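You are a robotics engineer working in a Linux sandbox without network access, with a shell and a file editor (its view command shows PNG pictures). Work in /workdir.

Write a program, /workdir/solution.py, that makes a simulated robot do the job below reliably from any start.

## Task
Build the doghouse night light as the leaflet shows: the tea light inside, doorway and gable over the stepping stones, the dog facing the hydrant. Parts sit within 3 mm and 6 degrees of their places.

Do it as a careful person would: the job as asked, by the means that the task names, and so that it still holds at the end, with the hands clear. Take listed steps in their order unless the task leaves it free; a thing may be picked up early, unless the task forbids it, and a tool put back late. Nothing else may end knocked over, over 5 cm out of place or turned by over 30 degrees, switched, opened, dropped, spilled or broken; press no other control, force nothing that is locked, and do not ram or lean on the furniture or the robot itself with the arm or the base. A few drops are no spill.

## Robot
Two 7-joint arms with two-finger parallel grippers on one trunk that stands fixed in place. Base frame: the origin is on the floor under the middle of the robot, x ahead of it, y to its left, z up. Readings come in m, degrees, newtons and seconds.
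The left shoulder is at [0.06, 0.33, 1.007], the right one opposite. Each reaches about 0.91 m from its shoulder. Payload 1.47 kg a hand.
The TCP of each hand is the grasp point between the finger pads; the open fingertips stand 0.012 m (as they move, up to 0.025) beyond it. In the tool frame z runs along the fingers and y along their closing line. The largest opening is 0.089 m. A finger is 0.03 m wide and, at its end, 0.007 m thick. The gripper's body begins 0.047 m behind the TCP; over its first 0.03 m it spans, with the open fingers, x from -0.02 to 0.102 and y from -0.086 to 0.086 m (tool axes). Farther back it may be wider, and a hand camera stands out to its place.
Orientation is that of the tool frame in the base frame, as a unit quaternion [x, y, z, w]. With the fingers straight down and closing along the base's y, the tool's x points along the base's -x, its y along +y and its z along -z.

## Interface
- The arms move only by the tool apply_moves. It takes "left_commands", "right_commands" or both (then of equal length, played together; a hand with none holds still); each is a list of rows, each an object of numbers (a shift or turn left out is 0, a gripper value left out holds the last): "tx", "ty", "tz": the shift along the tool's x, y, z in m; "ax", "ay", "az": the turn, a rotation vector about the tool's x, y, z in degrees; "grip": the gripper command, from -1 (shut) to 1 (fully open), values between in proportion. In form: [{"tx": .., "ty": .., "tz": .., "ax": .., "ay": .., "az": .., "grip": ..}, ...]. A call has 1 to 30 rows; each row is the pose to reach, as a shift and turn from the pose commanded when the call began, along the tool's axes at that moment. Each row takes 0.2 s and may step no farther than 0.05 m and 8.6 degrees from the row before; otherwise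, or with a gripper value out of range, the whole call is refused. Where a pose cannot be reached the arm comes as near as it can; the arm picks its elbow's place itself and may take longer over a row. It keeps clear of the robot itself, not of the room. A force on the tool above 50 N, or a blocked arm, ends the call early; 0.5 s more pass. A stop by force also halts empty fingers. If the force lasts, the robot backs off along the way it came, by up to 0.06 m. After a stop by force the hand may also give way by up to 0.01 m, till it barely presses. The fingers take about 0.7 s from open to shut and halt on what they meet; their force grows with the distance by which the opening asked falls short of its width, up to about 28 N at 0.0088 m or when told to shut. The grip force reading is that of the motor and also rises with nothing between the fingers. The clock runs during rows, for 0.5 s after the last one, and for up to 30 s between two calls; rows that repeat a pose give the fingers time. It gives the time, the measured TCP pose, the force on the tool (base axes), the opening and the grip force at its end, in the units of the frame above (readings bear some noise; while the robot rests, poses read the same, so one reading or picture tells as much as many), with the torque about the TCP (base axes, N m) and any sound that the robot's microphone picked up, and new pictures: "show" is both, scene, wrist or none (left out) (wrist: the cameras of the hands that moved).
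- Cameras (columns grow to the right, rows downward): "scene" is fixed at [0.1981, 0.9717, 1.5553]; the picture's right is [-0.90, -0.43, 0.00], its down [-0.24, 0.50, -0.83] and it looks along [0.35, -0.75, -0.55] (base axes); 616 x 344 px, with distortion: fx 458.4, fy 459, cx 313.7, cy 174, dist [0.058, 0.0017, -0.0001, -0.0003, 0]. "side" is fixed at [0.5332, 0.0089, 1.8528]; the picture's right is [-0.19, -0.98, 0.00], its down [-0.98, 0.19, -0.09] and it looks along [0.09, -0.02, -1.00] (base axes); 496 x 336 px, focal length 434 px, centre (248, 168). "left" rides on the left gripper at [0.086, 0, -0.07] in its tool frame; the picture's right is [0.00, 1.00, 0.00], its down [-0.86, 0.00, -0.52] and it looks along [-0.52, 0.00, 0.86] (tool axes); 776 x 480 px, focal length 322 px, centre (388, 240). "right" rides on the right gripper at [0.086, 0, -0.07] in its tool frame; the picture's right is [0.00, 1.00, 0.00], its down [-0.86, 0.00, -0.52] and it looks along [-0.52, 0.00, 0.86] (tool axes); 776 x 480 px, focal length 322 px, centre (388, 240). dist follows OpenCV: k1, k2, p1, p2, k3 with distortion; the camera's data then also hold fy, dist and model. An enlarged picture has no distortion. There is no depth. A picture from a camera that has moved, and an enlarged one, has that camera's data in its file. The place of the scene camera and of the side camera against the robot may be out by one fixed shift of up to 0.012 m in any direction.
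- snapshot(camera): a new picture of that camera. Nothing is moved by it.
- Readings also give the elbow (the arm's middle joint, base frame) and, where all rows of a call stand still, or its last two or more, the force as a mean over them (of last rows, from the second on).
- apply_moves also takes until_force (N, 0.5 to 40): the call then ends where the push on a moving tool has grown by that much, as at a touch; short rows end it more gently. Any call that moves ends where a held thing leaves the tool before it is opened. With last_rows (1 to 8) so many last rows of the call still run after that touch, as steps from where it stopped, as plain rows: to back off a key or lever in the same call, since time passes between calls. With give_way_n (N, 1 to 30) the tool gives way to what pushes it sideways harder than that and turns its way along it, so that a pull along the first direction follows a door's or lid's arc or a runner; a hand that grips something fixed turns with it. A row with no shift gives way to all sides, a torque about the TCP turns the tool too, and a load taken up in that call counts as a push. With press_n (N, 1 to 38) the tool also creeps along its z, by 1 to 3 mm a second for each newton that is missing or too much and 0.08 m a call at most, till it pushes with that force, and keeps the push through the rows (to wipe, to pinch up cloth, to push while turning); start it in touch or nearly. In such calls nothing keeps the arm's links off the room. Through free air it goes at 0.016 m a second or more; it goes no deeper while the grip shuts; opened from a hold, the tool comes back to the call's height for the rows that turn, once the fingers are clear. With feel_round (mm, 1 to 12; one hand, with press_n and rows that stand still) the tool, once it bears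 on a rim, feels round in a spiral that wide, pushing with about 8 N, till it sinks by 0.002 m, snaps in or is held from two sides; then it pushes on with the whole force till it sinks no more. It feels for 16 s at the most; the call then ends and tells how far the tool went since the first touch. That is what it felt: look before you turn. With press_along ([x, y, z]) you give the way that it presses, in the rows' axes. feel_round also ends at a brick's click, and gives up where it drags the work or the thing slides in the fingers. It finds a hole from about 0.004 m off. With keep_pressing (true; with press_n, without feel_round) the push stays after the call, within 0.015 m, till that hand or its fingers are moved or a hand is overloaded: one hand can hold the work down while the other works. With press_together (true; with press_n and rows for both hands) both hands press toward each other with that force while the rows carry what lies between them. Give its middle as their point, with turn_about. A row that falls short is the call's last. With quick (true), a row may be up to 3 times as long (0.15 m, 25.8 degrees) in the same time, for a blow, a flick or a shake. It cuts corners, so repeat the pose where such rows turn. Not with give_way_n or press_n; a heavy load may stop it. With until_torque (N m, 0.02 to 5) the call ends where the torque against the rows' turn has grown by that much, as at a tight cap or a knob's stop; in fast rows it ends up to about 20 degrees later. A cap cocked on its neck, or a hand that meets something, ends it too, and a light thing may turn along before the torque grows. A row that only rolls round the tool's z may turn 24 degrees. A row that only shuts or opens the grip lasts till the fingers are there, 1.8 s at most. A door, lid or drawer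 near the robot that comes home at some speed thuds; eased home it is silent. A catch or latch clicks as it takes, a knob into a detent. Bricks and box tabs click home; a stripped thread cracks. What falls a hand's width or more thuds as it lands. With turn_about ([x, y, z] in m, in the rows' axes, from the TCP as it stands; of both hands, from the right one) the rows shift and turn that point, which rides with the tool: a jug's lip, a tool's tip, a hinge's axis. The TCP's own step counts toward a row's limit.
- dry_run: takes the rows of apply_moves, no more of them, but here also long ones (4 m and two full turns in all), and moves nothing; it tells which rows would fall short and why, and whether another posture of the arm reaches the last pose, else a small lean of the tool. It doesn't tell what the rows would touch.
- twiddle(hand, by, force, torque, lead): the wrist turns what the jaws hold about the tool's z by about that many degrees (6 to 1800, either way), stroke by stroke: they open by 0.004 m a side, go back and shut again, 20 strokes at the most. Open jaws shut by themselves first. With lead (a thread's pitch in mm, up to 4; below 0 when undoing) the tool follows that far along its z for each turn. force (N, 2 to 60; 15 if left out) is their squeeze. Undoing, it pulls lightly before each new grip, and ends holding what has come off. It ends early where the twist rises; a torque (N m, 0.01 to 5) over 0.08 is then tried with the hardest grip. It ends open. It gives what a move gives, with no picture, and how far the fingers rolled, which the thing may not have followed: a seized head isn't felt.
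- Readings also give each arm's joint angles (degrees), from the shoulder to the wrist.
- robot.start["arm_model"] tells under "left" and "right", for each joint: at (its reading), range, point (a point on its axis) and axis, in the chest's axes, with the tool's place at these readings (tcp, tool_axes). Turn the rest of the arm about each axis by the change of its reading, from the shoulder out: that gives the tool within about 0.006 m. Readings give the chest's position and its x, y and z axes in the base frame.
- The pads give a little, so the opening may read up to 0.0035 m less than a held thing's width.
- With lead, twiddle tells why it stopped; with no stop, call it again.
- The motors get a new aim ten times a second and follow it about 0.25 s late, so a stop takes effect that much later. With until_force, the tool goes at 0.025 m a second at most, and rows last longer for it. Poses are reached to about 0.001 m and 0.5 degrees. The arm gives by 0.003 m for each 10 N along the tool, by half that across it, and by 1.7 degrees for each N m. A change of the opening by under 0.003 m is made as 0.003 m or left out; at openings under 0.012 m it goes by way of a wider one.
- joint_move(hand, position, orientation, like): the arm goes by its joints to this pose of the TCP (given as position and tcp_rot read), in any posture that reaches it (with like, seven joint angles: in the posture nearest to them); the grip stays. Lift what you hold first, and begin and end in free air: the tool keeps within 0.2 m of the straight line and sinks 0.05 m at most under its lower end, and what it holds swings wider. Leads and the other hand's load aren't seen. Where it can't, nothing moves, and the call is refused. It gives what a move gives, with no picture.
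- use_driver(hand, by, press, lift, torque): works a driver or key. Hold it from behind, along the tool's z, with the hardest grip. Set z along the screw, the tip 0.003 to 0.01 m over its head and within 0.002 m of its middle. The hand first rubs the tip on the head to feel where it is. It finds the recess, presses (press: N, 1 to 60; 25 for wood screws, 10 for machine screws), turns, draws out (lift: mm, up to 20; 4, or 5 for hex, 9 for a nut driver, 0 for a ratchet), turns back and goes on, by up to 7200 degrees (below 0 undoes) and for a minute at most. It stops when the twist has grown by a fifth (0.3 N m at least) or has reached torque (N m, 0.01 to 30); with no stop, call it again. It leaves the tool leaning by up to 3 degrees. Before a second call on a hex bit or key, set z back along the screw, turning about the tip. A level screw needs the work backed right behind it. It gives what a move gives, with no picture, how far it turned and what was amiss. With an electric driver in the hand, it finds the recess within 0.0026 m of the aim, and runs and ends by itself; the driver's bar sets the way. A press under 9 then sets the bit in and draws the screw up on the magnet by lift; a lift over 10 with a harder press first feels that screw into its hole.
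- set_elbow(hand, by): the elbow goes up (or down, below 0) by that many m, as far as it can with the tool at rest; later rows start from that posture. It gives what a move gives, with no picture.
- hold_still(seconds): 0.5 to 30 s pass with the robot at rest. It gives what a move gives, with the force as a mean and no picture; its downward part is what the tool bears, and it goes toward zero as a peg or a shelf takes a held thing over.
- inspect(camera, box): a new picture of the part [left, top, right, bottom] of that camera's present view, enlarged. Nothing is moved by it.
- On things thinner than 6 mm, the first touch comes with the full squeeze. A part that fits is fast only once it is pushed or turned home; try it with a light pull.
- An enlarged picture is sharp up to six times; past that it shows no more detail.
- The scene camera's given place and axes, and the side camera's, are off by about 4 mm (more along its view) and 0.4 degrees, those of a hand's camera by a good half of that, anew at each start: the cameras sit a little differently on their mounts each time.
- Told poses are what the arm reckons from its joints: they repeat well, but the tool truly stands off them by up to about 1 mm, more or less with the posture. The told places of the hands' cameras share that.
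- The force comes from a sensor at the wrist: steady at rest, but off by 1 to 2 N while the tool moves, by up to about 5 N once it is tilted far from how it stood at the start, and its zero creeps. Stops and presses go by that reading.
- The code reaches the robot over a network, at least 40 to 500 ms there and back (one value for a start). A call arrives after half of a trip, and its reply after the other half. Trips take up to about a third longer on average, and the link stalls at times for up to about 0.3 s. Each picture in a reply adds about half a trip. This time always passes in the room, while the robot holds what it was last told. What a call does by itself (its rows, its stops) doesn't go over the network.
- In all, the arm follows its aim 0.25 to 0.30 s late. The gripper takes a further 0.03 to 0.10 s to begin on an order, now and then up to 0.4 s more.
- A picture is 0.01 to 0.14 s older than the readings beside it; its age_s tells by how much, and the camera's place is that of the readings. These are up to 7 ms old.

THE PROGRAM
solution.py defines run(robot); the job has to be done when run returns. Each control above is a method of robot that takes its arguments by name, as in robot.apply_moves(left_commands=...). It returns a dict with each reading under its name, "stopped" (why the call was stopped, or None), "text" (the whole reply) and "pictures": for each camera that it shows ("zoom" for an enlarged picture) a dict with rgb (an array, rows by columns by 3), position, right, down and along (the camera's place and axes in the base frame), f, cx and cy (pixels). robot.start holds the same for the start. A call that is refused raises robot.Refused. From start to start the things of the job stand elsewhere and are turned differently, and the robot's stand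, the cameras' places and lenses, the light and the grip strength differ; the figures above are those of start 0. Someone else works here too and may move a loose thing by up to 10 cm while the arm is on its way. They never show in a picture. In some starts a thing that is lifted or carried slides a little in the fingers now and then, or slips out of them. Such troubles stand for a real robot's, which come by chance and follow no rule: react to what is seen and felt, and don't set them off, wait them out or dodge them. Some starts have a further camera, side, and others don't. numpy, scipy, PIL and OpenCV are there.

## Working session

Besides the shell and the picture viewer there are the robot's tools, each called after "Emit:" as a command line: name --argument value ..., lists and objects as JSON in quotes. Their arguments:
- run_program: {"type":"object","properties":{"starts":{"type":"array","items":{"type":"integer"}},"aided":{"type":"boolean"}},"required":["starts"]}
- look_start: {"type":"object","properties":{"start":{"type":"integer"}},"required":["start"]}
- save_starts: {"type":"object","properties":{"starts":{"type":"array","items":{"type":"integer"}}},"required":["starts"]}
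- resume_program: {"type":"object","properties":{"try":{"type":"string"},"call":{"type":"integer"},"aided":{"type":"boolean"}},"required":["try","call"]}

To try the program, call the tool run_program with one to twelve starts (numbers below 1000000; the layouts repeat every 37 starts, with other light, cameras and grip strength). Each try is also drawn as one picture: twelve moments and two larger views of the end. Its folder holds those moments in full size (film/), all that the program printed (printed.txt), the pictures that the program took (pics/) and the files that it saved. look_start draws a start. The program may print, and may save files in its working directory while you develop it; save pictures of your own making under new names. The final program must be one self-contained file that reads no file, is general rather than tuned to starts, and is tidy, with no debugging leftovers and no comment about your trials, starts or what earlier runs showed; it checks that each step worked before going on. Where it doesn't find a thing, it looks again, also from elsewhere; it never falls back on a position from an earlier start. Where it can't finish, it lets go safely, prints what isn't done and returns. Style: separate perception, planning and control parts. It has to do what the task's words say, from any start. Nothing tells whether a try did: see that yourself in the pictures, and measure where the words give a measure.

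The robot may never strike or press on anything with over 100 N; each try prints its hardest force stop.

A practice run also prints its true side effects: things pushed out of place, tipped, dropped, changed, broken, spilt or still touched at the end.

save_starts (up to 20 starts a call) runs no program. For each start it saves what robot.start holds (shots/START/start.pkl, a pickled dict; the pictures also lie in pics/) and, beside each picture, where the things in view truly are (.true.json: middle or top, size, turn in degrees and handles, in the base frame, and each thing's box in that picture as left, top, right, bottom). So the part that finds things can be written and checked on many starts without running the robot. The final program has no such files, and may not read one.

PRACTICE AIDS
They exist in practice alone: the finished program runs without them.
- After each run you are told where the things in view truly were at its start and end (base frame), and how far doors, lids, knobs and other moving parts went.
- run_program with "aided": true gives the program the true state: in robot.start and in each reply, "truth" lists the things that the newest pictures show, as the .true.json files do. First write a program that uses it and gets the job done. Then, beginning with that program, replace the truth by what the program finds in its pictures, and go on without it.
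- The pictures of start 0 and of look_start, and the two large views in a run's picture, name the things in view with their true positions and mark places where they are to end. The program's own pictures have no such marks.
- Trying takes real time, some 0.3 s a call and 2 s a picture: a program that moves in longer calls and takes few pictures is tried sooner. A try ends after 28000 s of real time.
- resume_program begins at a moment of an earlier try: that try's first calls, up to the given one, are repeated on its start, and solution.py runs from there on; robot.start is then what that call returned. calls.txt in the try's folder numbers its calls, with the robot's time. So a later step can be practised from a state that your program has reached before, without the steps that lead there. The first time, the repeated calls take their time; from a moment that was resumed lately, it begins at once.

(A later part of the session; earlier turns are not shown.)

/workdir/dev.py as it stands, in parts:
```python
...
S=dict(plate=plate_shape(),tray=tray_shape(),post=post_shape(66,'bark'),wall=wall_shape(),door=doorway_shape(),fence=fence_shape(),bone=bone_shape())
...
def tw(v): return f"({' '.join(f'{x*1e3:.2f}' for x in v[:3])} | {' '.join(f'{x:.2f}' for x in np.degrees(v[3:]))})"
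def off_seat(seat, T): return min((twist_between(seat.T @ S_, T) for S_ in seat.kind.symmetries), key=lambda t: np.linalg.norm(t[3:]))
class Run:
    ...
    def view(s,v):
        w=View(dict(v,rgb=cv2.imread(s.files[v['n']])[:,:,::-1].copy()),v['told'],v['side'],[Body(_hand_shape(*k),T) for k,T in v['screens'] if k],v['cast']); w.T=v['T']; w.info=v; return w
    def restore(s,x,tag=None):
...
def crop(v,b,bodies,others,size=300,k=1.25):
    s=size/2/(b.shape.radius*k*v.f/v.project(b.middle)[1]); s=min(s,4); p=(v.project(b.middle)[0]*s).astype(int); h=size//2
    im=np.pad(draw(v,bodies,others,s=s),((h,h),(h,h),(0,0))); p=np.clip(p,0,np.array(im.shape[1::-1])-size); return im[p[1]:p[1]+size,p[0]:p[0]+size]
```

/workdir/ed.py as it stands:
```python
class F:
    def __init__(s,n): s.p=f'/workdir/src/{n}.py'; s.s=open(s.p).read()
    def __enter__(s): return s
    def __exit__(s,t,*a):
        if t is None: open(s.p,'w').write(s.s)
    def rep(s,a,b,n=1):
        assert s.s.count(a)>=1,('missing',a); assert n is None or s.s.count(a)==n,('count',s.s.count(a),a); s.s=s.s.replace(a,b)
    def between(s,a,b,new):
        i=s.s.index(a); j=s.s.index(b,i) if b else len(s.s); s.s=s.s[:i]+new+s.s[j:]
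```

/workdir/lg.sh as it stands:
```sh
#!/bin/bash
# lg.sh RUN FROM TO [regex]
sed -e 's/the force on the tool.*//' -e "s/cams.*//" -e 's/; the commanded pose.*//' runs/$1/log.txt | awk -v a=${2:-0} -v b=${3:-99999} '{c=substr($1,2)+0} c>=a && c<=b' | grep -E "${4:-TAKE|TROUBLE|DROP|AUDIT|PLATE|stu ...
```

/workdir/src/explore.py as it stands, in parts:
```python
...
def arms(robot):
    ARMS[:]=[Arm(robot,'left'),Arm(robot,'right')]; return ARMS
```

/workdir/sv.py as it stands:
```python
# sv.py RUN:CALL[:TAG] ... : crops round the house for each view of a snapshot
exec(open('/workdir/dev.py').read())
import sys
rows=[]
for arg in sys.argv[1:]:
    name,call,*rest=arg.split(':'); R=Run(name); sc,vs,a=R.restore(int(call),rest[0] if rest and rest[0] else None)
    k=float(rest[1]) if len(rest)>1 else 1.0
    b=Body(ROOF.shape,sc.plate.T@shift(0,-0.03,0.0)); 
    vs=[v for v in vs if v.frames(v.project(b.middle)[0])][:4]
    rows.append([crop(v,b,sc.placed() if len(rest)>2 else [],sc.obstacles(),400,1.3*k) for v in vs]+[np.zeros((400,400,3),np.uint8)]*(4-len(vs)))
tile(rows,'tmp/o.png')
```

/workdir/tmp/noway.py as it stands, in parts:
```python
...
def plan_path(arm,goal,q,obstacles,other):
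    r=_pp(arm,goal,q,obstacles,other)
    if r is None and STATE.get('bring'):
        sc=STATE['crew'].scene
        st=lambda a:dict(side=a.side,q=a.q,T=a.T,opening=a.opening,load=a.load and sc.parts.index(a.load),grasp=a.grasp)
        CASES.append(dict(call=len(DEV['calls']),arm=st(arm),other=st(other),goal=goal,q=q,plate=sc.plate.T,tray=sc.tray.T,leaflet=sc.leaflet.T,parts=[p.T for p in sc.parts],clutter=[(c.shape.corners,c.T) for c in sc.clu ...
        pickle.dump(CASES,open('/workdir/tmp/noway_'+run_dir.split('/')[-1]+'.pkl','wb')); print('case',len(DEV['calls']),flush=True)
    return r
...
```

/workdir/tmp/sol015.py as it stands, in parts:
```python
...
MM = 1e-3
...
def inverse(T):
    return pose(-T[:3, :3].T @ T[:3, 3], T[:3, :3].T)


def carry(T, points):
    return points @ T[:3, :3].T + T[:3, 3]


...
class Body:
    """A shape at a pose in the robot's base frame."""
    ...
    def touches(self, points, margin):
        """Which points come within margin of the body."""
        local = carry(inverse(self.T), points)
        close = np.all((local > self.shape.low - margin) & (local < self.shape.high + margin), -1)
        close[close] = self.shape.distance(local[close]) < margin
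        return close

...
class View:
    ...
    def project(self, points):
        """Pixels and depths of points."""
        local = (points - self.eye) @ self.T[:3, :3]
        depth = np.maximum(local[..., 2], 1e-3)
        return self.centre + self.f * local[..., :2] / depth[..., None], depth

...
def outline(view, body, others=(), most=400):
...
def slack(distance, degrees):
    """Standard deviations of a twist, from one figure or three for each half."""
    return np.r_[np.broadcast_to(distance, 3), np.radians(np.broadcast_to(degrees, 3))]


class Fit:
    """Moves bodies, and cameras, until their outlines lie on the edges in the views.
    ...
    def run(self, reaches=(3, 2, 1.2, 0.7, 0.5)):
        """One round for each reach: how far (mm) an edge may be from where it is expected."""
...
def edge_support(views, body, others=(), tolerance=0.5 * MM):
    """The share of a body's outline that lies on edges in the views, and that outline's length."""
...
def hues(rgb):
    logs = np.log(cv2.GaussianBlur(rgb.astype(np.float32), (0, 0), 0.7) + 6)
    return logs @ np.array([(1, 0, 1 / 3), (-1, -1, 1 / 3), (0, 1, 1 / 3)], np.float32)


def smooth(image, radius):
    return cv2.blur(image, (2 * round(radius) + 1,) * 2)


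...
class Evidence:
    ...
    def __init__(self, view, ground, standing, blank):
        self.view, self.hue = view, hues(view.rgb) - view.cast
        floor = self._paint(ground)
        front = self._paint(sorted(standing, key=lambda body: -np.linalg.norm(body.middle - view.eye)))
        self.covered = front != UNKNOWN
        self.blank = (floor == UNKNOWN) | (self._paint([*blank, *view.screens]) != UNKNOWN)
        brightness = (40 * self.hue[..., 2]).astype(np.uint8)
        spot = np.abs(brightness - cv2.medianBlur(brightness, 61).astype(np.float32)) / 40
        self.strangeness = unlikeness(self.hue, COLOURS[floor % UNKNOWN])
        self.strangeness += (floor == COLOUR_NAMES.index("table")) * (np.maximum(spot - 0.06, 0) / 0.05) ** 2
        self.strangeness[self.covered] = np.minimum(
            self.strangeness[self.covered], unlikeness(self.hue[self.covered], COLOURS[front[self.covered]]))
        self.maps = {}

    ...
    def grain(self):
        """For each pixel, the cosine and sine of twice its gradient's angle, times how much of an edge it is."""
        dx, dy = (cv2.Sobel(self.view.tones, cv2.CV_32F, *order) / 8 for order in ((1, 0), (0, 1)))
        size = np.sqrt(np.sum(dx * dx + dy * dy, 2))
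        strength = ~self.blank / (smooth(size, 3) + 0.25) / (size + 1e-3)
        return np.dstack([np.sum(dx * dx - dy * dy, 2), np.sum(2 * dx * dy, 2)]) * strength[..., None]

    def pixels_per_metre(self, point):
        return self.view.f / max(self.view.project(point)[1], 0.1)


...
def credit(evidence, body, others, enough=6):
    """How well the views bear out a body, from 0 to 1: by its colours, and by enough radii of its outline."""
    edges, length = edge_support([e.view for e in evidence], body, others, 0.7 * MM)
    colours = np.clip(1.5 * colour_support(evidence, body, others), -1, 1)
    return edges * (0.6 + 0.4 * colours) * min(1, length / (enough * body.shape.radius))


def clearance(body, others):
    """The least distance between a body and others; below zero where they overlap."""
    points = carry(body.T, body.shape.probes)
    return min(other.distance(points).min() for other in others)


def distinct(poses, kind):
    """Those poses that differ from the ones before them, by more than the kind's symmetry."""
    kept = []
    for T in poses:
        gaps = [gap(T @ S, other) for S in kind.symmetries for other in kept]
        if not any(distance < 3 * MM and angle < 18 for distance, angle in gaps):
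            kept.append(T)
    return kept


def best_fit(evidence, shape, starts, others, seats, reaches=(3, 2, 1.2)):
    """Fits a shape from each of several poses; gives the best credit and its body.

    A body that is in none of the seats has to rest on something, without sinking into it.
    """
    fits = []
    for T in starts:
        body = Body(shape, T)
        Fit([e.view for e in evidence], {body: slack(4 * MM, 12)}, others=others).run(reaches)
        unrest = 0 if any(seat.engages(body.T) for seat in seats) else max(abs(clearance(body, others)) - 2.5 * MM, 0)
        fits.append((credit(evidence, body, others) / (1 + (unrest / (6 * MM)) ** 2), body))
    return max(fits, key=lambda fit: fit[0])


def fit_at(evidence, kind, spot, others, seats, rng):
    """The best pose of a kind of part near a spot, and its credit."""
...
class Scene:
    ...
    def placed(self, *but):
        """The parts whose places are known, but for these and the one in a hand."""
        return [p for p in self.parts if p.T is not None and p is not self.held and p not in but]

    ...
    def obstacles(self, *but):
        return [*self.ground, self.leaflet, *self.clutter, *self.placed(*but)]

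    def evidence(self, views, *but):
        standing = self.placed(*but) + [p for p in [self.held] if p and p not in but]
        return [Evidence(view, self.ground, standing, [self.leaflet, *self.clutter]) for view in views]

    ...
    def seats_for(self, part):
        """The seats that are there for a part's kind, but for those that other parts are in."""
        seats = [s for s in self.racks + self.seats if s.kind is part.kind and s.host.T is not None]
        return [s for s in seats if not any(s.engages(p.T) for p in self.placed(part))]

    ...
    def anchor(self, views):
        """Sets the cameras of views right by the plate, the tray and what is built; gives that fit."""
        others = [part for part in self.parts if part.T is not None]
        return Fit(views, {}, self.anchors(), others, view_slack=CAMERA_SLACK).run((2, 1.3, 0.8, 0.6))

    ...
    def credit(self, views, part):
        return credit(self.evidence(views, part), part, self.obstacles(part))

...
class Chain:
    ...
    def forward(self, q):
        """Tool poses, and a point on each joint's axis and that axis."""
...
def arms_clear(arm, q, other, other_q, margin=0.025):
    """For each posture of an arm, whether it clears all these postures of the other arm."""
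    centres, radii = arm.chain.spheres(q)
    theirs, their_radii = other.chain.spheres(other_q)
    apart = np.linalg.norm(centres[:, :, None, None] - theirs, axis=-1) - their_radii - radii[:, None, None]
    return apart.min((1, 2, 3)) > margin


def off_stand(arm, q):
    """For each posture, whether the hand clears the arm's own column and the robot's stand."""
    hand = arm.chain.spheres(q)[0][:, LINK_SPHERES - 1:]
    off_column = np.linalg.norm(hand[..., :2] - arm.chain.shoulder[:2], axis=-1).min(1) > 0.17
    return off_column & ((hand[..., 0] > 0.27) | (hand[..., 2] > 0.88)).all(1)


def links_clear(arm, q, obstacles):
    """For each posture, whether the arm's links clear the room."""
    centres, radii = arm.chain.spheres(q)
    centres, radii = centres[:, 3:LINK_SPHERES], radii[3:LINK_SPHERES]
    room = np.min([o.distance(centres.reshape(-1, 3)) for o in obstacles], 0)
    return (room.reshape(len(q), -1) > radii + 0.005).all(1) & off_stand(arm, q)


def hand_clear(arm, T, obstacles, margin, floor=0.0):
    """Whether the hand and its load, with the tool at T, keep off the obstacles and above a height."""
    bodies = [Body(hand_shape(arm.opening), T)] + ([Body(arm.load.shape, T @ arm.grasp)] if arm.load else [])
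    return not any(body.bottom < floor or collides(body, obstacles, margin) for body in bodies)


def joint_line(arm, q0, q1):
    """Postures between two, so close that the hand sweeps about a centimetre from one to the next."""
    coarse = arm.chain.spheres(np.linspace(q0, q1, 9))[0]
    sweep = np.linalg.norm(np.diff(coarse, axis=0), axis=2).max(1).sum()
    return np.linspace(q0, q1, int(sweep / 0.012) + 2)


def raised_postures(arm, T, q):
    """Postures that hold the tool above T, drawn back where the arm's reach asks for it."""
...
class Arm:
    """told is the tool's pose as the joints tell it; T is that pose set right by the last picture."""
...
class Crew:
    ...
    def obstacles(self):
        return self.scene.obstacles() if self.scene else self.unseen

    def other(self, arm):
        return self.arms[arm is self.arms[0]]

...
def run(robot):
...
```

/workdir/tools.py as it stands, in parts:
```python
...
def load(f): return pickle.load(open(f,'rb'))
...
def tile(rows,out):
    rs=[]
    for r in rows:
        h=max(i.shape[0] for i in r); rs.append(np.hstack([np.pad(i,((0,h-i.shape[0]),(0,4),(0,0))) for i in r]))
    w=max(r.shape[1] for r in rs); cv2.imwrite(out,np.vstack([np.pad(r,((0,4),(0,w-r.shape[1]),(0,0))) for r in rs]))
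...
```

```bash
cd /workdir && cat tools.py | head -60; ./lg.sh 015_start8 690 830; cat > tmp/a1.py <<'E'
exec(open('/workdir/dev.py').read())
R=Run('015_start8'); sc,vs,a=R.restore(755,'audit'); sc.anchor(vs)
for seat,part in sc.built.items():
    others=sc.obstacles(part); L=edge_support(vs,part,others)[1]/part.shape.radius
    home,free=Body(part.shape,part.T),Body(part.shape,part.T); ev=sc.evidence(vs,part)
    Fit(vs,{home:slack(.4*MM,1)},others=others).run((1.2,.8,.5)); Fit(vs,{free:slack(1.5*MM,3)},others=others).run((3,2,1.2,.8,.5))
    print(part.kind.name,f'L {L:.1f}',tw(off_seat(seat,part.T)),f'home {credit(ev,home,others,3):.2f} free {credit(ev,free,others,3):.2f}',tw(off_seat(seat,free.T)))
E
OMP_NUM_THREADS=1 python3 tmp/a1.py
```

```text
exec(open('/workdir/src/a_geom.py').read())
import pickle
np.set_printoptions(precision=4,suppress=True,linewidth=170)
def load(f): return pickle.load(open(f,'rb'))
def proj(pic,P):
    d=np.asarray(P,float)-pic['position']; z=d@pic['along']
    return np.stack([pic['cx']+pic['f']*(d@pic['right'])/z, pic['cy']+pic['f']*(d@pic['down'])/z],-1)
def rect(pic,T,o,u,v,ur,vr,s,grid=10,gamma=1.0,label=''):
    # plane through o (mm, frame T) with axes u (right), v (up); ranges in mm; s px/mm
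    a=np.arange(ur[0],ur[1],1/s); b=np.arange(vr[1],vr[0],-1/s); A,B=np.meshgrid(a,b)
    P=carry(T,(np.array(o)+A[...,None]*np.array(u)+B[...,None]*np.array(v))*MM); q=(proj(pic,P)-0.5).astype(np.float32)
    im=cv2.remap(pic['rgb'][:,:,::-1].copy(),q[...,0],q[...,1],cv2.INTER_CUBIC)
    im=(255*(im/255.)**gamma).astype(np.uint8); ov=im.copy()
    for x in range(int(np.ceil(ur[0]/grid))*grid,int(ur[1]),grid):
        c=int(round((x-ur[0])*s)); cv2.line(ov,(c,0),(c,im.shape[0]),(255,255,0),1); cv2.putText(im,str(x),(c+1,10),0,0.35,(0,255,255),1); cv2.putText(ov,str(x),(c+1,10),0,0.35,(0,255,255),1)
    for y in range(int(np.ceil(vr[0]/grid))*grid,int(vr[1]),grid):
        c=int(round((vr[1]-y)*s)); cv2.line(ov,(0,c),(im.shape[1],c),(255,255,0),1); cv2.putText(im,str(y),(0,c-1),0,0.35,(0,255,255),1); cv2.putText(ov,str(y),(0,c-1),0,0.35,(0,255,255),1)
    im=cv2.addWeighted(im,0.7,ov,0.3,0); cv2.putText(im,label,(25,28),0,0.5,(255,255,255),1); return im
def tile(rows,out):
    rs=[]
    for r in rows:
        h=max(i.shape[0] for i in r); rs.append(np.hstack([np.pad(i,((0,h-i.shape[0]),(0,4),(0,0))) for i in r]))
    w=max(r.shape[1] for r in rs); cv2.imwrite(out,np.vstack([np.pad(r,((0,4),(0,w-r.shape[1]),(0,0))) for r in rs]))
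def ray(pic,u,v): return unit(pic['along']+pic['right']*(u-pic['cx'])/pic['f']+pic['down']*(v-pic['cy'])/pic['f'])
def hit(pic,u,v,z): r=ray(pic,u,v); return pic['position']+r*(z-pic['position'][2])/r[2]
for _f in ('b_shape','c_kit','d_fit'): exec(open(f'/workdir/src/{_f}.py').read())
def told(p):
    return pose(p['position'],Rotation.from_matrix(np.array([p['right'],p['down'],p['along']]).T).as_matrix())
def mkview(f,mount=None,screens=()):
    p=load(f); T=told(p)
    if mount is not None: T=nudge(T,mount[p['side']])
    v=View(p,T,p['side'],screens); v.pic=p; return v
def aspic(v): return dict(rgb=v.rgb,f=v.f,cx=v.centre[0]+.5,cy=v.centre[1]+.5,position=v.eye,right=v.T[:3,0],down=v.T[:3,1],along=v.T[:3,2])
def draw(v,bodies,others=(),s=1,crop=None,flip=False,gamma=0.8):
    im=cv2.resize((255*(v.rgb[:,:,::-1]/255.)**gamma).astype(np.uint8),None,fx=s,fy=s,interpolation=cv2.INTER_CUBIC); allp=[]
    for b in bodies:
        e=outline(v,b,[o for o in [*bodies,*others] if o is not b],most=3000)
        if not len(e.point): continue
        p=(v.project(carry(b.T,e.point))[0]+.5)*s-.5; allp.append(p)
        for q,r in zip(p,e.is_rim): cv2.circle(im,(int(round(q[0]*16)),int(round(q[1]*16))),12,(0,255,0) if r else (255,255,0),-1,cv2.LINE_AA,4)
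    if crop is not None and allp:
        p=allp[0]; a=np.maximum(p.min(0)-crop,0).astype(int); b=(p.max(0)+crop).astype(int); im=im[a[1]:b[1],a[0]:b[0]]
    return im[::-1,::-1].copy() if flip else im
def face_offsets(vs,body,others=(),reach=2.0,show=0.6):
    s=body.shape; n=len(s.planes); d=np.zeros(n)
    def pid(P,N): return np.argmin(np.abs(P@s.planes[:,:3].T+s.planes[:,3])*1000+5*(1-N@s.planes[:,:3].T),1)
    rows=[]
    for v in vs:
        e=outline(v,body,others,most=3000)
        if len(e.point)<5: continue
        k=np.argmin(np.linalg.norm(e.point[:,None]-s.edge_point[None],axis=2)+(1-np.abs(e.along@s.edge_along.T)),1)
        px,dep,nr=edge_pixels(v,body.T,e); pm=v.f/np.median(dep); off,cl=nearest_edges(v,px,nr,max(1.5,reach*MM*pm))
        i1,i2=pid(s.edge_point[k],s.edge_n1[k]),pid(s.edge_point[k],s.edge_n2[k])
        for j in range(len(k)):
            if s.edge_is_mark[k[j]] or cl[j]<.3: continue
            A=np.linalg.pinv(np.array([s.edge_n1[k[j]],s.edge_n2[k[j]]])); r=np.zeros(n)
            for c,i in((0,i1[j]),(1,i2[j])): r[i]+=(v.project(carry(body.T,e.point[j]+A[:,c]*MM))[0]-px[j])@nr[j]
            rows.append(np.r_[r,off[j],cl[j]*e.weight[j]*1000]/np.r_[np.full(n+1,pm*MM),1])
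    R=np.array(rows); J,y,w=R[:,:n],R[:,n],R[:,n+1]
    for sc in(2,1.5,1,.6,.4,.3,.3,.3):
[705 1814s] TAKE tree right at [10, -233, -3] w34 lean 30/60 cost 12.1 -> seat [-3, -79, 0]
[715 1848s] DROP tree at [584. -94. 910.]
[718 1853s] TROUBLE the right arm was stopped on its way: the held thing left the tool (practice)
[724 1871s] search 1s [('tree', False)]
[748 1928s] search 3s [('tree', False)]
[755 1958s] AUDIT 3 of 16 unbuilt [('house post', [35, -35, 0])] 2.6s
[761 1975s] search 1s [('tree', False)]
[781 2028s]    elbow right [ 27. -42.  39. 150. -35.  59.  97.] -> [ 56. -32.  16. 148. -50.  72. 110.]
[787 2044s] search 3s [('tree', ([-8, -96, 29], 132, np.float64(0.7)))]
[791 2062s] study house post 2 [35, -35, 25] tilt 0 moved 1.9 1deg credit 0.91
[795 2074s] study tree 2 [-8, -95, 29] tilt 131 moved 0.2 1deg credit 0.76
[795 2074s]    plan 79s True
[795 2074s] TAKE house post right at [35, -35, 25] w18 lean 30/30 cost 13.0 -> rack [95, -195, -3]
[804 2128s] TROUBLE the right arm finds no way
[804 2128s] SET DOWN house post
[825 2184s] AUDIT 3 of 15 unbuilt [('roof', [-3, 2, 66]), ('bone sign', [-2, 2, 119])] 2.0s
[829 2194s] study roof 2 [-3, 2, 93] tilt 5 moved 4.6 5deg credit 0.91
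tea light L 0.0 (-0.54 -0.48 -0.19 | -0.09 1.12 0.83) home 0.00 free 0.00 (-0.54 -0.48 -0.19 | -0.09 1.12 0.83)
house post L 9.5 (-0.02 0.11 0.24 | -0.05 0.02 -0.18) home 0.73 free 0.75 (-0.24 0.33 0.53 | 0.09 0.32 -0.19)
house post L 6.6 (-0.08 0.07 0.14 | -0.08 0.04 -0.11) home 0.78 free 0.80 (0.52 -0.34 0.14 | 1.00 0.70 -0.15)
house post L 5.9 (0.31 -0.06 0.19 | -0.08 -0.01 0.89) home 0.78 free 0.84 (-0.54 0.09 0.13 | -0.83 0.08 5.77)
house post L 9.3 (0.04 0.24 0.22 | -0.01 0.03 0.38) home 0.71 free 0.72 (0.17 -0.01 0.69 | -0.68 -0.60 0.21)
window wall L 1.2 (0.42 -0.42 0.29 | -0.34 0.20 -0.13) home 0.34 free 0.27 (0.25 0.03 0.17 | -0.08 0.13 0.67)
window wall L 1.3 (0.12 -0.99 0.12 | -0.58 0.13 0.25) home 0.39 free 0.39 (0.18 -1.00 -0.33 | -1.36 0.28 -0.70)
doorway wall L 2.8 (0.06 0.17 0.35 | -0.04 0.02 -0.17) home 0.61 free 0.61 (-0.29 0.41 -0.03 | 0.59 0.06 0.19)
fence post L 13.2 (-0.05 -0.11 0.18 | 0.11 -0.05 -0.18) home 0.79 free 0.80 (-0.45 0.08 0.94 | -2.32 0.21 0.19)
fence post L 19.8 (0.09 0.04 0.14 | 0.05 -0.04 0.13) home 0.72 free 0.73 (-0.43 0.08 0.80 | -2.18 0.51 0.37)
picket fence L 8.7 (0.40 -0.22 0.04 | -0.58 -0.06 -0.54) home 0.75 free 0.75 (-0.01 -0.56 0.27 | -0.07 -0.18 0.04)
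picket fence L 13.5 (0.22 -0.64 0.15 | -0.59 -0.19 -0.32) home 0.53 free 0.54 (-0.08 -0.12 0.15 | 0.27 0.42 -0.18)
picket fence L 14.6 (0.20 -0.82 -0.27 | -0.96 -0.16 -0.09) home 0.40 free 0.41 (-0.47 0.36 0.41 | -2.29 0.06 0.14)
window wall L 2.6 (0.42 0.35 -0.44 | 0.56 -0.03 0.39) home 0.39 free 0.25 (0.31 -0.11 0.52 | 2.56 -1.18 1.34)
roof L 17.3 (0.03 -0.23 0.08 | 0.00 0.02 0.31) home 0.91 free 0.91 (0.09 -0.28 0.18 | -0.01 0.19 0.32)
bone sign L 12.4 (-0.14 -0.15 0.45 | -0.60 0.26 0.15) home 0.58 free 0.58 (-0.07 -0.24 0.24 | -1.07 -0.04 0.31)
```

```bash
cd /workdir && cat tmp/n10.txt tmp/n17.txt | tail -12; OMP_NUM_THREADS=1 python3 sv.py 015_start10:307:search_all 015_start17:332:search_all 015_start17:421:search_all 015_start8:724:search_all
```

```text
case 282
case 282
282 the left arm finds no way clear of other [ True  True  True] [ 35.  28.  -6.  71.   2.  82. -50.] [ 44.  63.  14.  51. -55.  25. -74.]
window wall: the left arm finds no way
window wall: it slipped out of the jaws
window wall: something is not where it was
case 380
380 the right arm finds no way clear of other [ True False  True] [ 49.  40.  -3.  75. -10.  83. -31.] [ 92.  13. -28. 128. -47.  49.  91.]
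house post: the right arm finds no way
278 the right arm was stopped on its way: the held thing left the tool (practice) clear of other [ True  True  True] [ 18.  41.  17.  66. -12.  74. -56.] [-16. -29.  -4. 137.  -2.  57.   2.]
picket fence: the right arm was stopped on its way: the held thing left the tool (practice)
326 the left arm was stopped on its way: the held thing left the tool (practice) clear of other [ True  True  True] [ 47.  27. -26.  88.  11.  68. 108.] [-24. -29.   3. 137.   2.  57.  -2.]
```

View /workdir/tmp/o.png

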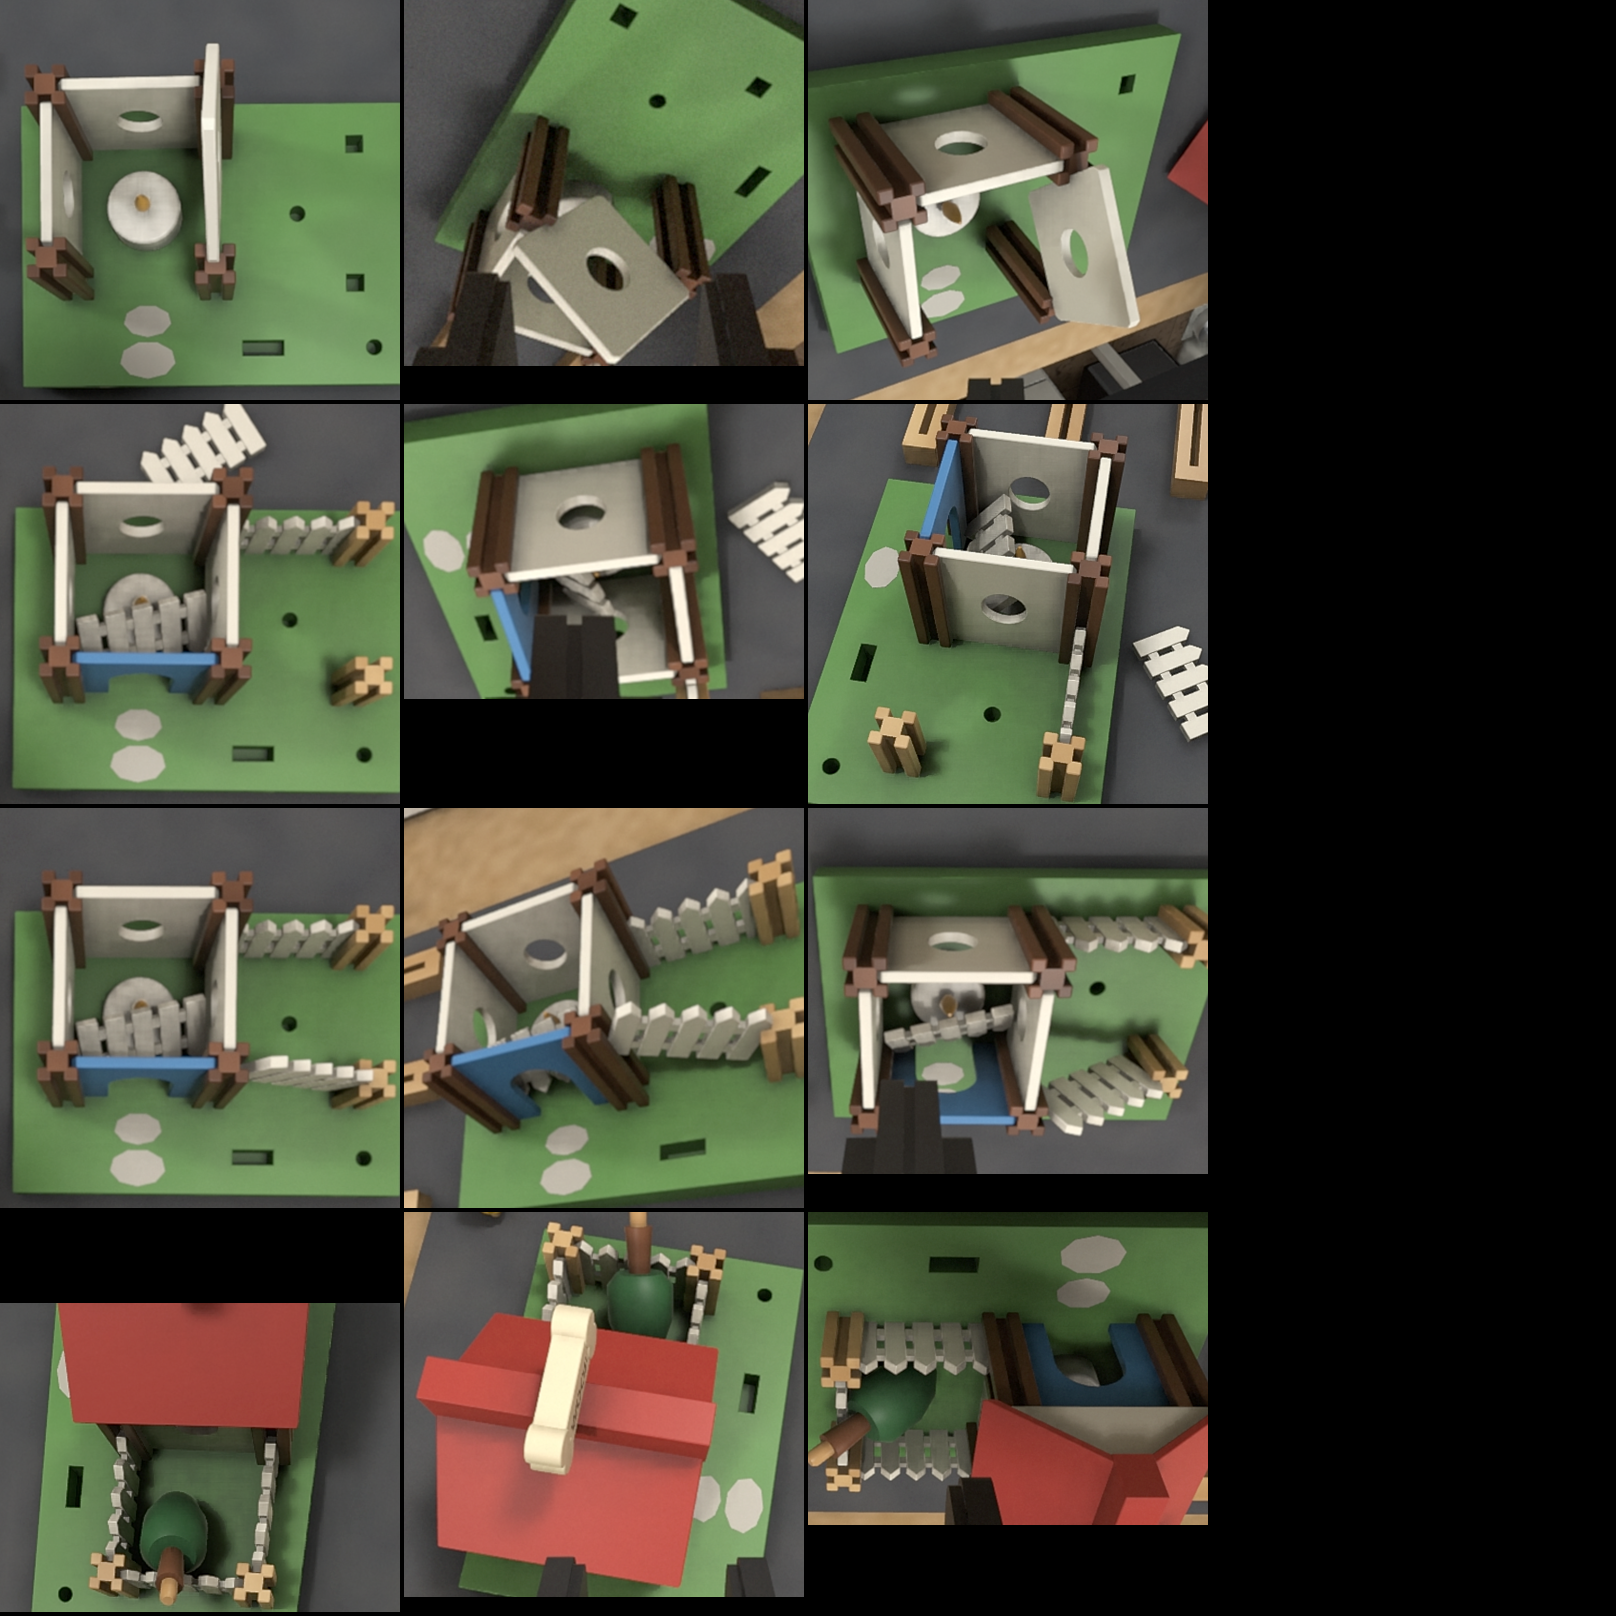

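```bash
cd /workdir && cp -r src src_bak3 && python3 - <<'E'
from ed import F
with F('e_find') as f:
    f.rep('''def distinct(poses, kind):''','''def overlap(body, others):
    """The share of a body that lies inside others."""
    points = carry(body.T, body.shape.skin_point - MM * body.shape.skin_normal)
    return sum(other.touches(points, -0.3 * MM).mean() for other in others)


def distinct(poses, kind):''')
    f.rep('''    A body that is in none of the seats has to rest on something, without sinking into it.
    """
    fits = []''','''    A body cannot be where another part is; in none of the seats, it has to rest on something without sinking in.
    """
    fits, parts = [], [other for other in others if isinstance(other, Part)]''')
    f.rep('''        fits.append((credit(evidence, body, others) / (1 + (unrest / (6 * MM)) ** 2), body))''',
'''        doubt = (unrest / (6 * MM)) ** 2 + (overlap(body, parts) / 0.04) ** 2
        fits.append((credit(evidence, body, others) / (1 + doubt), body))''')
    f.rep('''        self.view, self.hue = view, hues(view.rgb) - view.cast
''','''        self.view, self.standing, self.hue = view, standing, hues(view.rgb) - view.cast
''')
    f.rep('''        """For each pixel, the cosine and sine of twice its gradient's angle, times how much of an edge it is."""
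        dx, dy = (cv2.Sobel(self.view.tones, cv2.CV_32F, *order) / 8 for order in ((1, 0), (0, 1)))
        size = np.sqrt(np.sum(dx * dx + dy * dy, 2))
        strength = ~self.blank / (smooth(size, 3) + 0.25) / (size + 1e-3)
''','''        """For each pixel, the cosine and sine of twice its gradient's angle, times how much of a new edge it is."""
        dx, dy = (cv2.Sobel(self.view.tones, cv2.CV_32F, *order) / 8 for order in ((1, 0), (0, 1)))
        size = np.sqrt(np.sum(dx * dx + dy * dy, 2))
        new = (~self.blank).astype(np.uint8)
        for body in self.standing:
            edges = outline(self.view, body, [other for other in self.standing if other is not body], most=2000)
            ends = [carry(body.T, edges.point + k * MM * edges.along) for k in (-1.5, 1.5)]
            lines = self.view.project(np.stack(ends, 1))[0].round().astype(np.int32)
            cv2.polylines(new, lines, False, 0, max(3, round(1.5 * MM * self.pixels_per_metre(body.middle))))
        strength = new / (smooth(size, 3) + 0.25) / (size + 1e-3)
''')
E
cat > tmp/s1.py <<'E'
exec(open('/workdir/dev.py').read())
import sys
rows=[]
for name,call in (('015_start10',307),('015_start17',332),('015_start17',421),('015_start17',632),('015_start8',724),('015_start8',761)):
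    R=Run(name); sc,vs,a=R.restore(call,'search_all'); part=a[1][0]
    ev,others,seats=sc.evidence(vs,part),sc.obstacles(part),sc.seats_for(part)
    t=time.time(); res=[]
    for x in (-12,12):
      for y in (-105,-80,-55,-35,-12,12,35):
        for z in (12,35,60,88):
            spot=carry(sc.plate.T,np.array([x,y,z])*MM)
            c,b=fit_at(ev,part.kind,spot,others,seats,sc.rng); res.append((c,(x,y,z),b))
    res.sort(key=lambda r:-r[0]); print(name,call,part.kind.name,f'{time.time()-t:.0f}s')
    for c,s,b in res[:8]: print('   ',f'{c:.2f}',s,(carry(inverse(sc.plate.T),b.middle)*1e3).round(),f'ov {overlap(b,sc.placed()):.3f} cl {clearance(b,others)*1e3:.1f}')
    b=res[0][2]; rows.append([crop(v,b,[b],others,300,1.8) for v in vs[:3]]+[cv2.resize(cv2.cvtColor((np.linalg.norm(ev[0].grain,axis=2).clip(0,1)*255).astype(np.uint8),cv2.COLOR_GRAY2BGR),(485,300))])
tile(rows,'tmp/o.png')
E
OMP_NUM_THREADS=1 python3 tmp/s1.py; cat tmp/n17.txt | tail
```

```text
015_start10 307 window wall 39s
    0.88 (12, -12, 88) [  3. -37.  77.] ov 0.000 cl -1.5
    0.88 (12, -55, 60) [  3. -37.  77.] ov 0.000 cl -1.5
    0.88 (12, -35, 88) [  3. -37.  77.] ov 0.002 cl -1.5
    0.88 (-12, -35, 88) [  3. -37.  77.] ov 0.002 cl -1.5
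    0.88 (12, -35, 60) [  3. -37.  77.] ov 0.002 cl -1.0
    0.88 (-12, -12, 60) [  3. -37.  77.] ov 0.002 cl -1.0
    0.88 (-12, -55, 88) [  3. -37.  77.] ov 0.002 cl -1.0
    0.88 (-12, -55, 60) [  3. -37.  77.] ov 0.002 cl -1.0
015_start17 332 picket fence 41s
    0.62 (-12, -12, 35) [-16.  -2.  20.] ov 0.000 cl -0.5
    0.38 (-12, -12, 12) [-17.  -3.  21.] ov 0.003 cl -2.4
    0.32 (-12, -35, 60) [-11. -26.  32.] ov 0.000 cl -1.2
    0.31 (-12, -35, 35) [ -8. -26.  32.] ov 0.000 cl -1.9
    0.30 (12, -55, 88) [  9. -57.  98.] ov 0.000 cl 3.2
    0.29 (-12, -35, 12) [-17. -21.  39.] ov 0.000 cl 0.7
    0.28 (12, -80, 88) [ 13. -64.  90.] ov 0.000 cl 2.3
    0.27 (-12, 12, 88) [-11.  -2.  16.] ov 0.017 cl -1.3
015_start17 421 picket fence 44s
    0.62 (-12, 12, 60) [-15.  -2.  19.] ov 0.000 cl -0.4
    0.42 (12, 12, 88) [-14.  -1.  24.] ov 0.000 cl -0.3
    0.36 (-12, -12, 35) [-11.  -1.  20.] ov 0.009 cl -0.8
    0.31 (-12, 12, 35) [-13.  -1.  25.] ov 0.009 cl -1.9
    0.30 (12, 12, 35) [-11.  -0.  31.] ov 0.000 cl -1.0
    0.29 (-12, 12, 88) [-11.  -1.  19.] ov 0.011 cl -1.5
    0.29 (-12, -12, 88) [-16.  -2.  18.] ov 0.014 cl -3.0
    0.28 (-12, -80, 12) [-31. -81.  34.] ov 0.000 cl 0.7
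015_start17 632 picket fence 39s
    0.32 (-12, -12, 60) [-15.  -0.  16.] ov 0.011 cl -2.7
    0.28 (-12, 12, 35) [-14.  -2.  23.] ov 0.006 cl -2.4
    0.27 (-12, 12, 88) [-9.  2. 17.] ov 0.009 cl -2.8
    0.26 (-12, 35, 35) [-10.  32.  35.] ov 0.003 cl -1.4
    0.26 (-12, -12, 12) [-10.  -4.  27.] ov 0.006 cl -2.4
    0.26 (-12, 12, 60) [-12.   1.  18.] ov 0.014 cl -2.3
    0.25 (12, 35, 35) [ 7. 32. 31.] ov 0.009 cl -2.4
    0.24 (12, 35, 88) [ 4. 31. 44.] ov 0.003 cl -1.3
015_start8 724 tree 44s
    0.70 (-12, -105, 35) [ -6. -98.  29.] ov 0.001 cl -1.9
    0.70 (12, -80, 60) [ -6. -98.  29.] ov 0.001 cl -1.9
    0.70 (12, -105, 35) [ -6. -98.  29.] ov 0.003 cl -1.8
    0.70 (12, -105, 60) [ -6. -98.  29.] ov 0.003 cl -1.9
    0.69 (12, -105, 12) [ -6. -98.  29.] ov 0.000 cl -1.4
    0.69 (-12, -80, 12) [ -6. -98.  29.] ov 0.004 cl -1.8
    0.69 (-12, -105, 60) [ -6. -98.  29.] ov 0.004 cl -1.8
    0.69 (-12, -105, 12) [ -6. -98.  29.] ov 0.004 cl -1.8
015_start8 761 tree 38s
    0.66 (-12, -105, 35) [ -6. -98.  30.] ov 0.004 cl -1.8
    0.66 (12, -105, 60) [ -6. -98.  30.] ov 0.006 cl -1.8
    0.66 (-12, -105, 12) [ -6. -98.  30.] ov 0.006 cl -1.8
    0.66 (12, -105, 35) [ -6. -98.  30.] ov 0.006 cl -1.8
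    0.38 (-12, -105, 60) [  -7. -100.   28.] ov 0.010 cl -2.3
    0.22 (12, -80, 35) [ -8. -85.  19.] ov 0.026 cl -2.5
    0.21 (-12, -80, 60) [ -8. -85.  19.] ov 0.026 cl -2.4
    0.20 (12, -80, 60) [ -8. -85.  19.] ov 0.027 cl -2.3
326 the left arm was stopped on its way: the held thing left the tool (practice) clear of other [ True  True  True] [ 47.  27. -26.  88.  11.  68. 108.] [-24. -29.   3. 137.   2.  57.  -2.]
picket fence: the left arm was stopped on its way: the held thing left the tool (practice)
picket fence: it slipped out of the jaws
picket fence: none is in sight
picket fence: none is in sight
case 649
649 the right arm finds no way clear of other [False False False] [ 16.  38.  25.  72. -16.  73.  41.] [  34.   -6.   12.  137.  -43.   33. -100.]
picket fence: the right arm finds no way
case 649
649 the right arm finds no way clear of other [False False False] [ 16.  38.  25.  72. -16.  73.  41.] [  34.   -6.   12.  137.  -43.   33. -100.]
```

View /workdir/tmp/o.png

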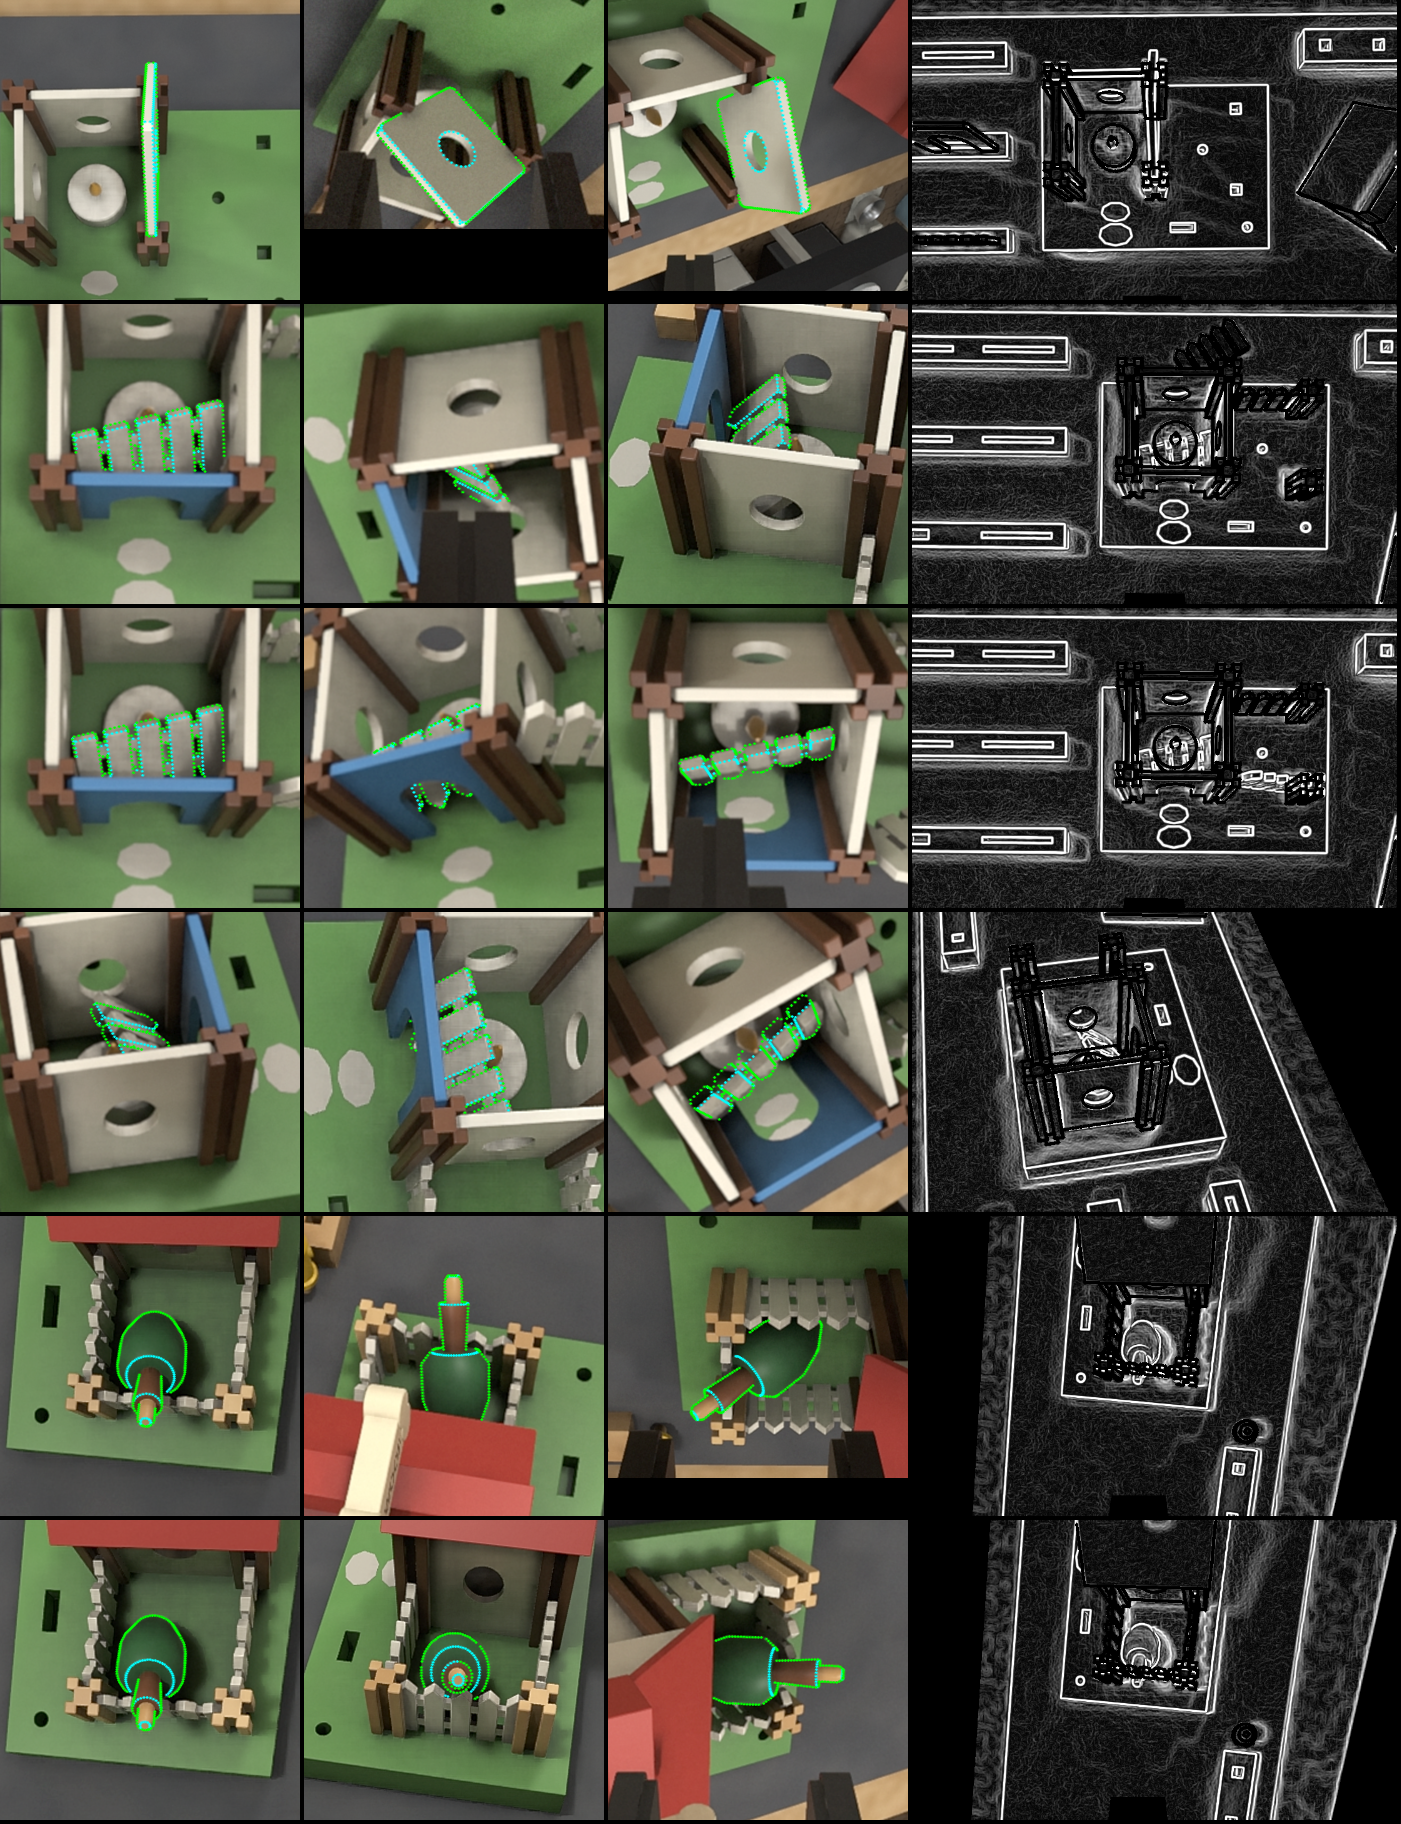

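```bash
cd /workdir && cat > tmp/nw2.py <<'E'
exec(open('/workdir/dev.py').read())
import sys
def setup(name,c):
    R=load(f'/workdir/runs/{name}/rec.pkl'); r=NS(start=R['start']); arms={s:Arm(r,s) for s in ('left','right')}
    sc=Scene(Body(S['plate'],c['plate'])); sc.tray.T=sc.table.T=c['tray']; sc.leaflet=Body(S['leaflet'],c['leaflet'])
    for p,T in zip(sc.parts,c['parts']): p.T=T
    for st in (c['arm'],c['other']):
        a=arms[st['side']]; a.q,a.told,a.opening,a.grasp=st['q'],st['T'],st['opening'],st['grasp']
        if st['load'] is not None: a.load=sc.held=sc.parts[st['load']]
    return sc,arms[c['arm']['side']],arms[c['other']['side']]
CASES=[(n,c) for n in ('015_start10','015_start17') for c in load(f'/workdir/tmp/noway_{n}.pkl')]
if __name__=='__main__':
  for n,c in CASES:
    sc,arm,other=setup(n,c); ob=sc.obstacles()
    print(n,c['call'],arm.side,'load',arm.load,'q',np.degrees(arm.q).round(),'->',np.degrees(c['q']).round(),'tool',(arm.T[:3,3]*1e3).round(),'->',(c['goal'][:3,3]*1e3).round(),'other',(other.T[:3,3]*1e3).round())
    for nm,q in (('start',arm.q),('goal',c['q'])):
        T=arm.chain.forward(q[None])[0][0]
        print('   ',nm,'arms',[m for m in (.025,.01,0,-.02,-.05) if arms_clear(arm,q[None],other,other.q[None],m)[0]][:1],'links',links_clear(arm,q[None],ob),'stand',off_stand(arm,q[None]),'hand',hand_clear(arm,T,ob,0.0),'raised',len(raised_postures(arm,T,q)))
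    q=joint_line(arm,arm.q,c['q']); f=lambda v:''.join('.X'[not x] for x in v)
    print('    arms ',f(arms_clear(arm,q,other,other.q[None],0.02))); print('    links',f(links_clear(arm,q,ob))); print('    stand',f(off_stand(arm,q))); print('    hand ',f([hand_clear(arm,T,ob,0.005) for T in arm.chain.forward(q)[0]]))
    print('    path',plan_path(arm,c['goal'],c['q'],ob,other) is not None)
E
OMP_NUM_THREADS=1 python3 tmp/nw2.py
```

```text
015_start10 171 left load None q [ 13.  -4.  45. 143. -75.  51.  43.] -> [ 11.  39.   0.  77.   0.  64. 101.] tool [407.  49. 906.] -> [692. 205. 871.] other [561.  19. 884.]
    start arms [0.025] links [ True] stand [ True] hand True raised 4
    goal arms [0.025] links [ True] stand [ True] hand True raised 4
    arms  ......XXXXXXXXXXXXXXXXXXXXXXXXXXXXXXXXXXX.........
    links ..................................................
    stand ..................................................
    hand  ..................................................
    path False
015_start10 282 left load None q [ 35.  28.  -6.  71.   2.  82. -50.] -> [-32.  62.   1.  60.  54.  91.  33.] tool [ 583.   19. 1017.] -> [673. 473. 826.] other [613. 322. 903.]
    start arms [0.025] links [ True] stand [ True] hand True raised 4
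    goal arms [0.025] links [ True] stand [ True] hand True raised 4
    arms  .........................XXXXXXXXXXXXXXXXXXXXXXXXXXXXX..............
    links ....................................................................
    stand ....................................................................
    hand  ....................................................XXXXXXXXXXXXX...
    path False
015_start10 282 right load None q [ 44.  63.  14.  51. -55.  25. -74.] -> [-20. -29.  -0. 137.  -0.  57.  -0.] tool [613. 322. 903.] -> [ 427. -463. 1037.] other [ 583.   19. 1017.]
    start arms [0.025] links [ True] stand [ True] hand True raised 4
    goal arms [0.025] links [ True] stand [ True] hand True raised 4
    arms  ..XXXXXXXXXXXXXXXXXXXXXXXXXXXXXXXXXXXXXXXXXXXX............................................
    links ..........................................................................................
    stand ..........................................................................................
    hand  ..........................................................................................
    path False
015_start10 380 left load None q [ 92.  13. -28. 128. -47.  49.  91.] -> [-20. -29.  -0. 137.  -0.  57.   0.] tool [365. -31. 856.] -> [ 427.  463. 1037.] other [481.  57. 874.]
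    start arms [0.025] links [ True] stand [ True] hand True raised 4
    goal arms [0.025] links [ True] stand [ True] hand True raised 4
    arms  ..XXXXXXXXXXXXXXXXXXXXXXXXXXXXXXXXXXX.....................
    links ..........................................................
    stand ..........................................................
    hand  ..........................................................
    path False
015_start17 649 left load None q [  34.   -6.   12.  137.  -43.   33. -100.] -> [-20. -29.  -0. 137.  -0.  57.   0.] tool [433.  15. 934.] -> [ 427.  463. 1037.] other [597.  20. 929.]
    start arms [0.025] links [ True] stand [ True] hand True raised 4
    goal arms [0.025] links [ True] stand [ True] hand True raised 4
    arms  ..........XXXX...........................................
    links .........................................................
    stand .........................................................
    hand  .........................................................
    path False
015_start17 649 left load None q [  34.   -6.   12.  137.  -43.   33. -100.] -> [-20. -29.  -0. 137.  -0.  57.   0.] tool [433.  15. 934.] -> [ 427.  463. 1037.] other [597.  20. 929.]
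    start arms [0.025] links [ True] stand [ True] hand True raised 4
    goal arms [0.025] links [ True] stand [ True] hand True raised 4
    arms  ..........XXXX...........................................
    links .........................................................
    stand .........................................................
    hand  .........................................................
    path False
```

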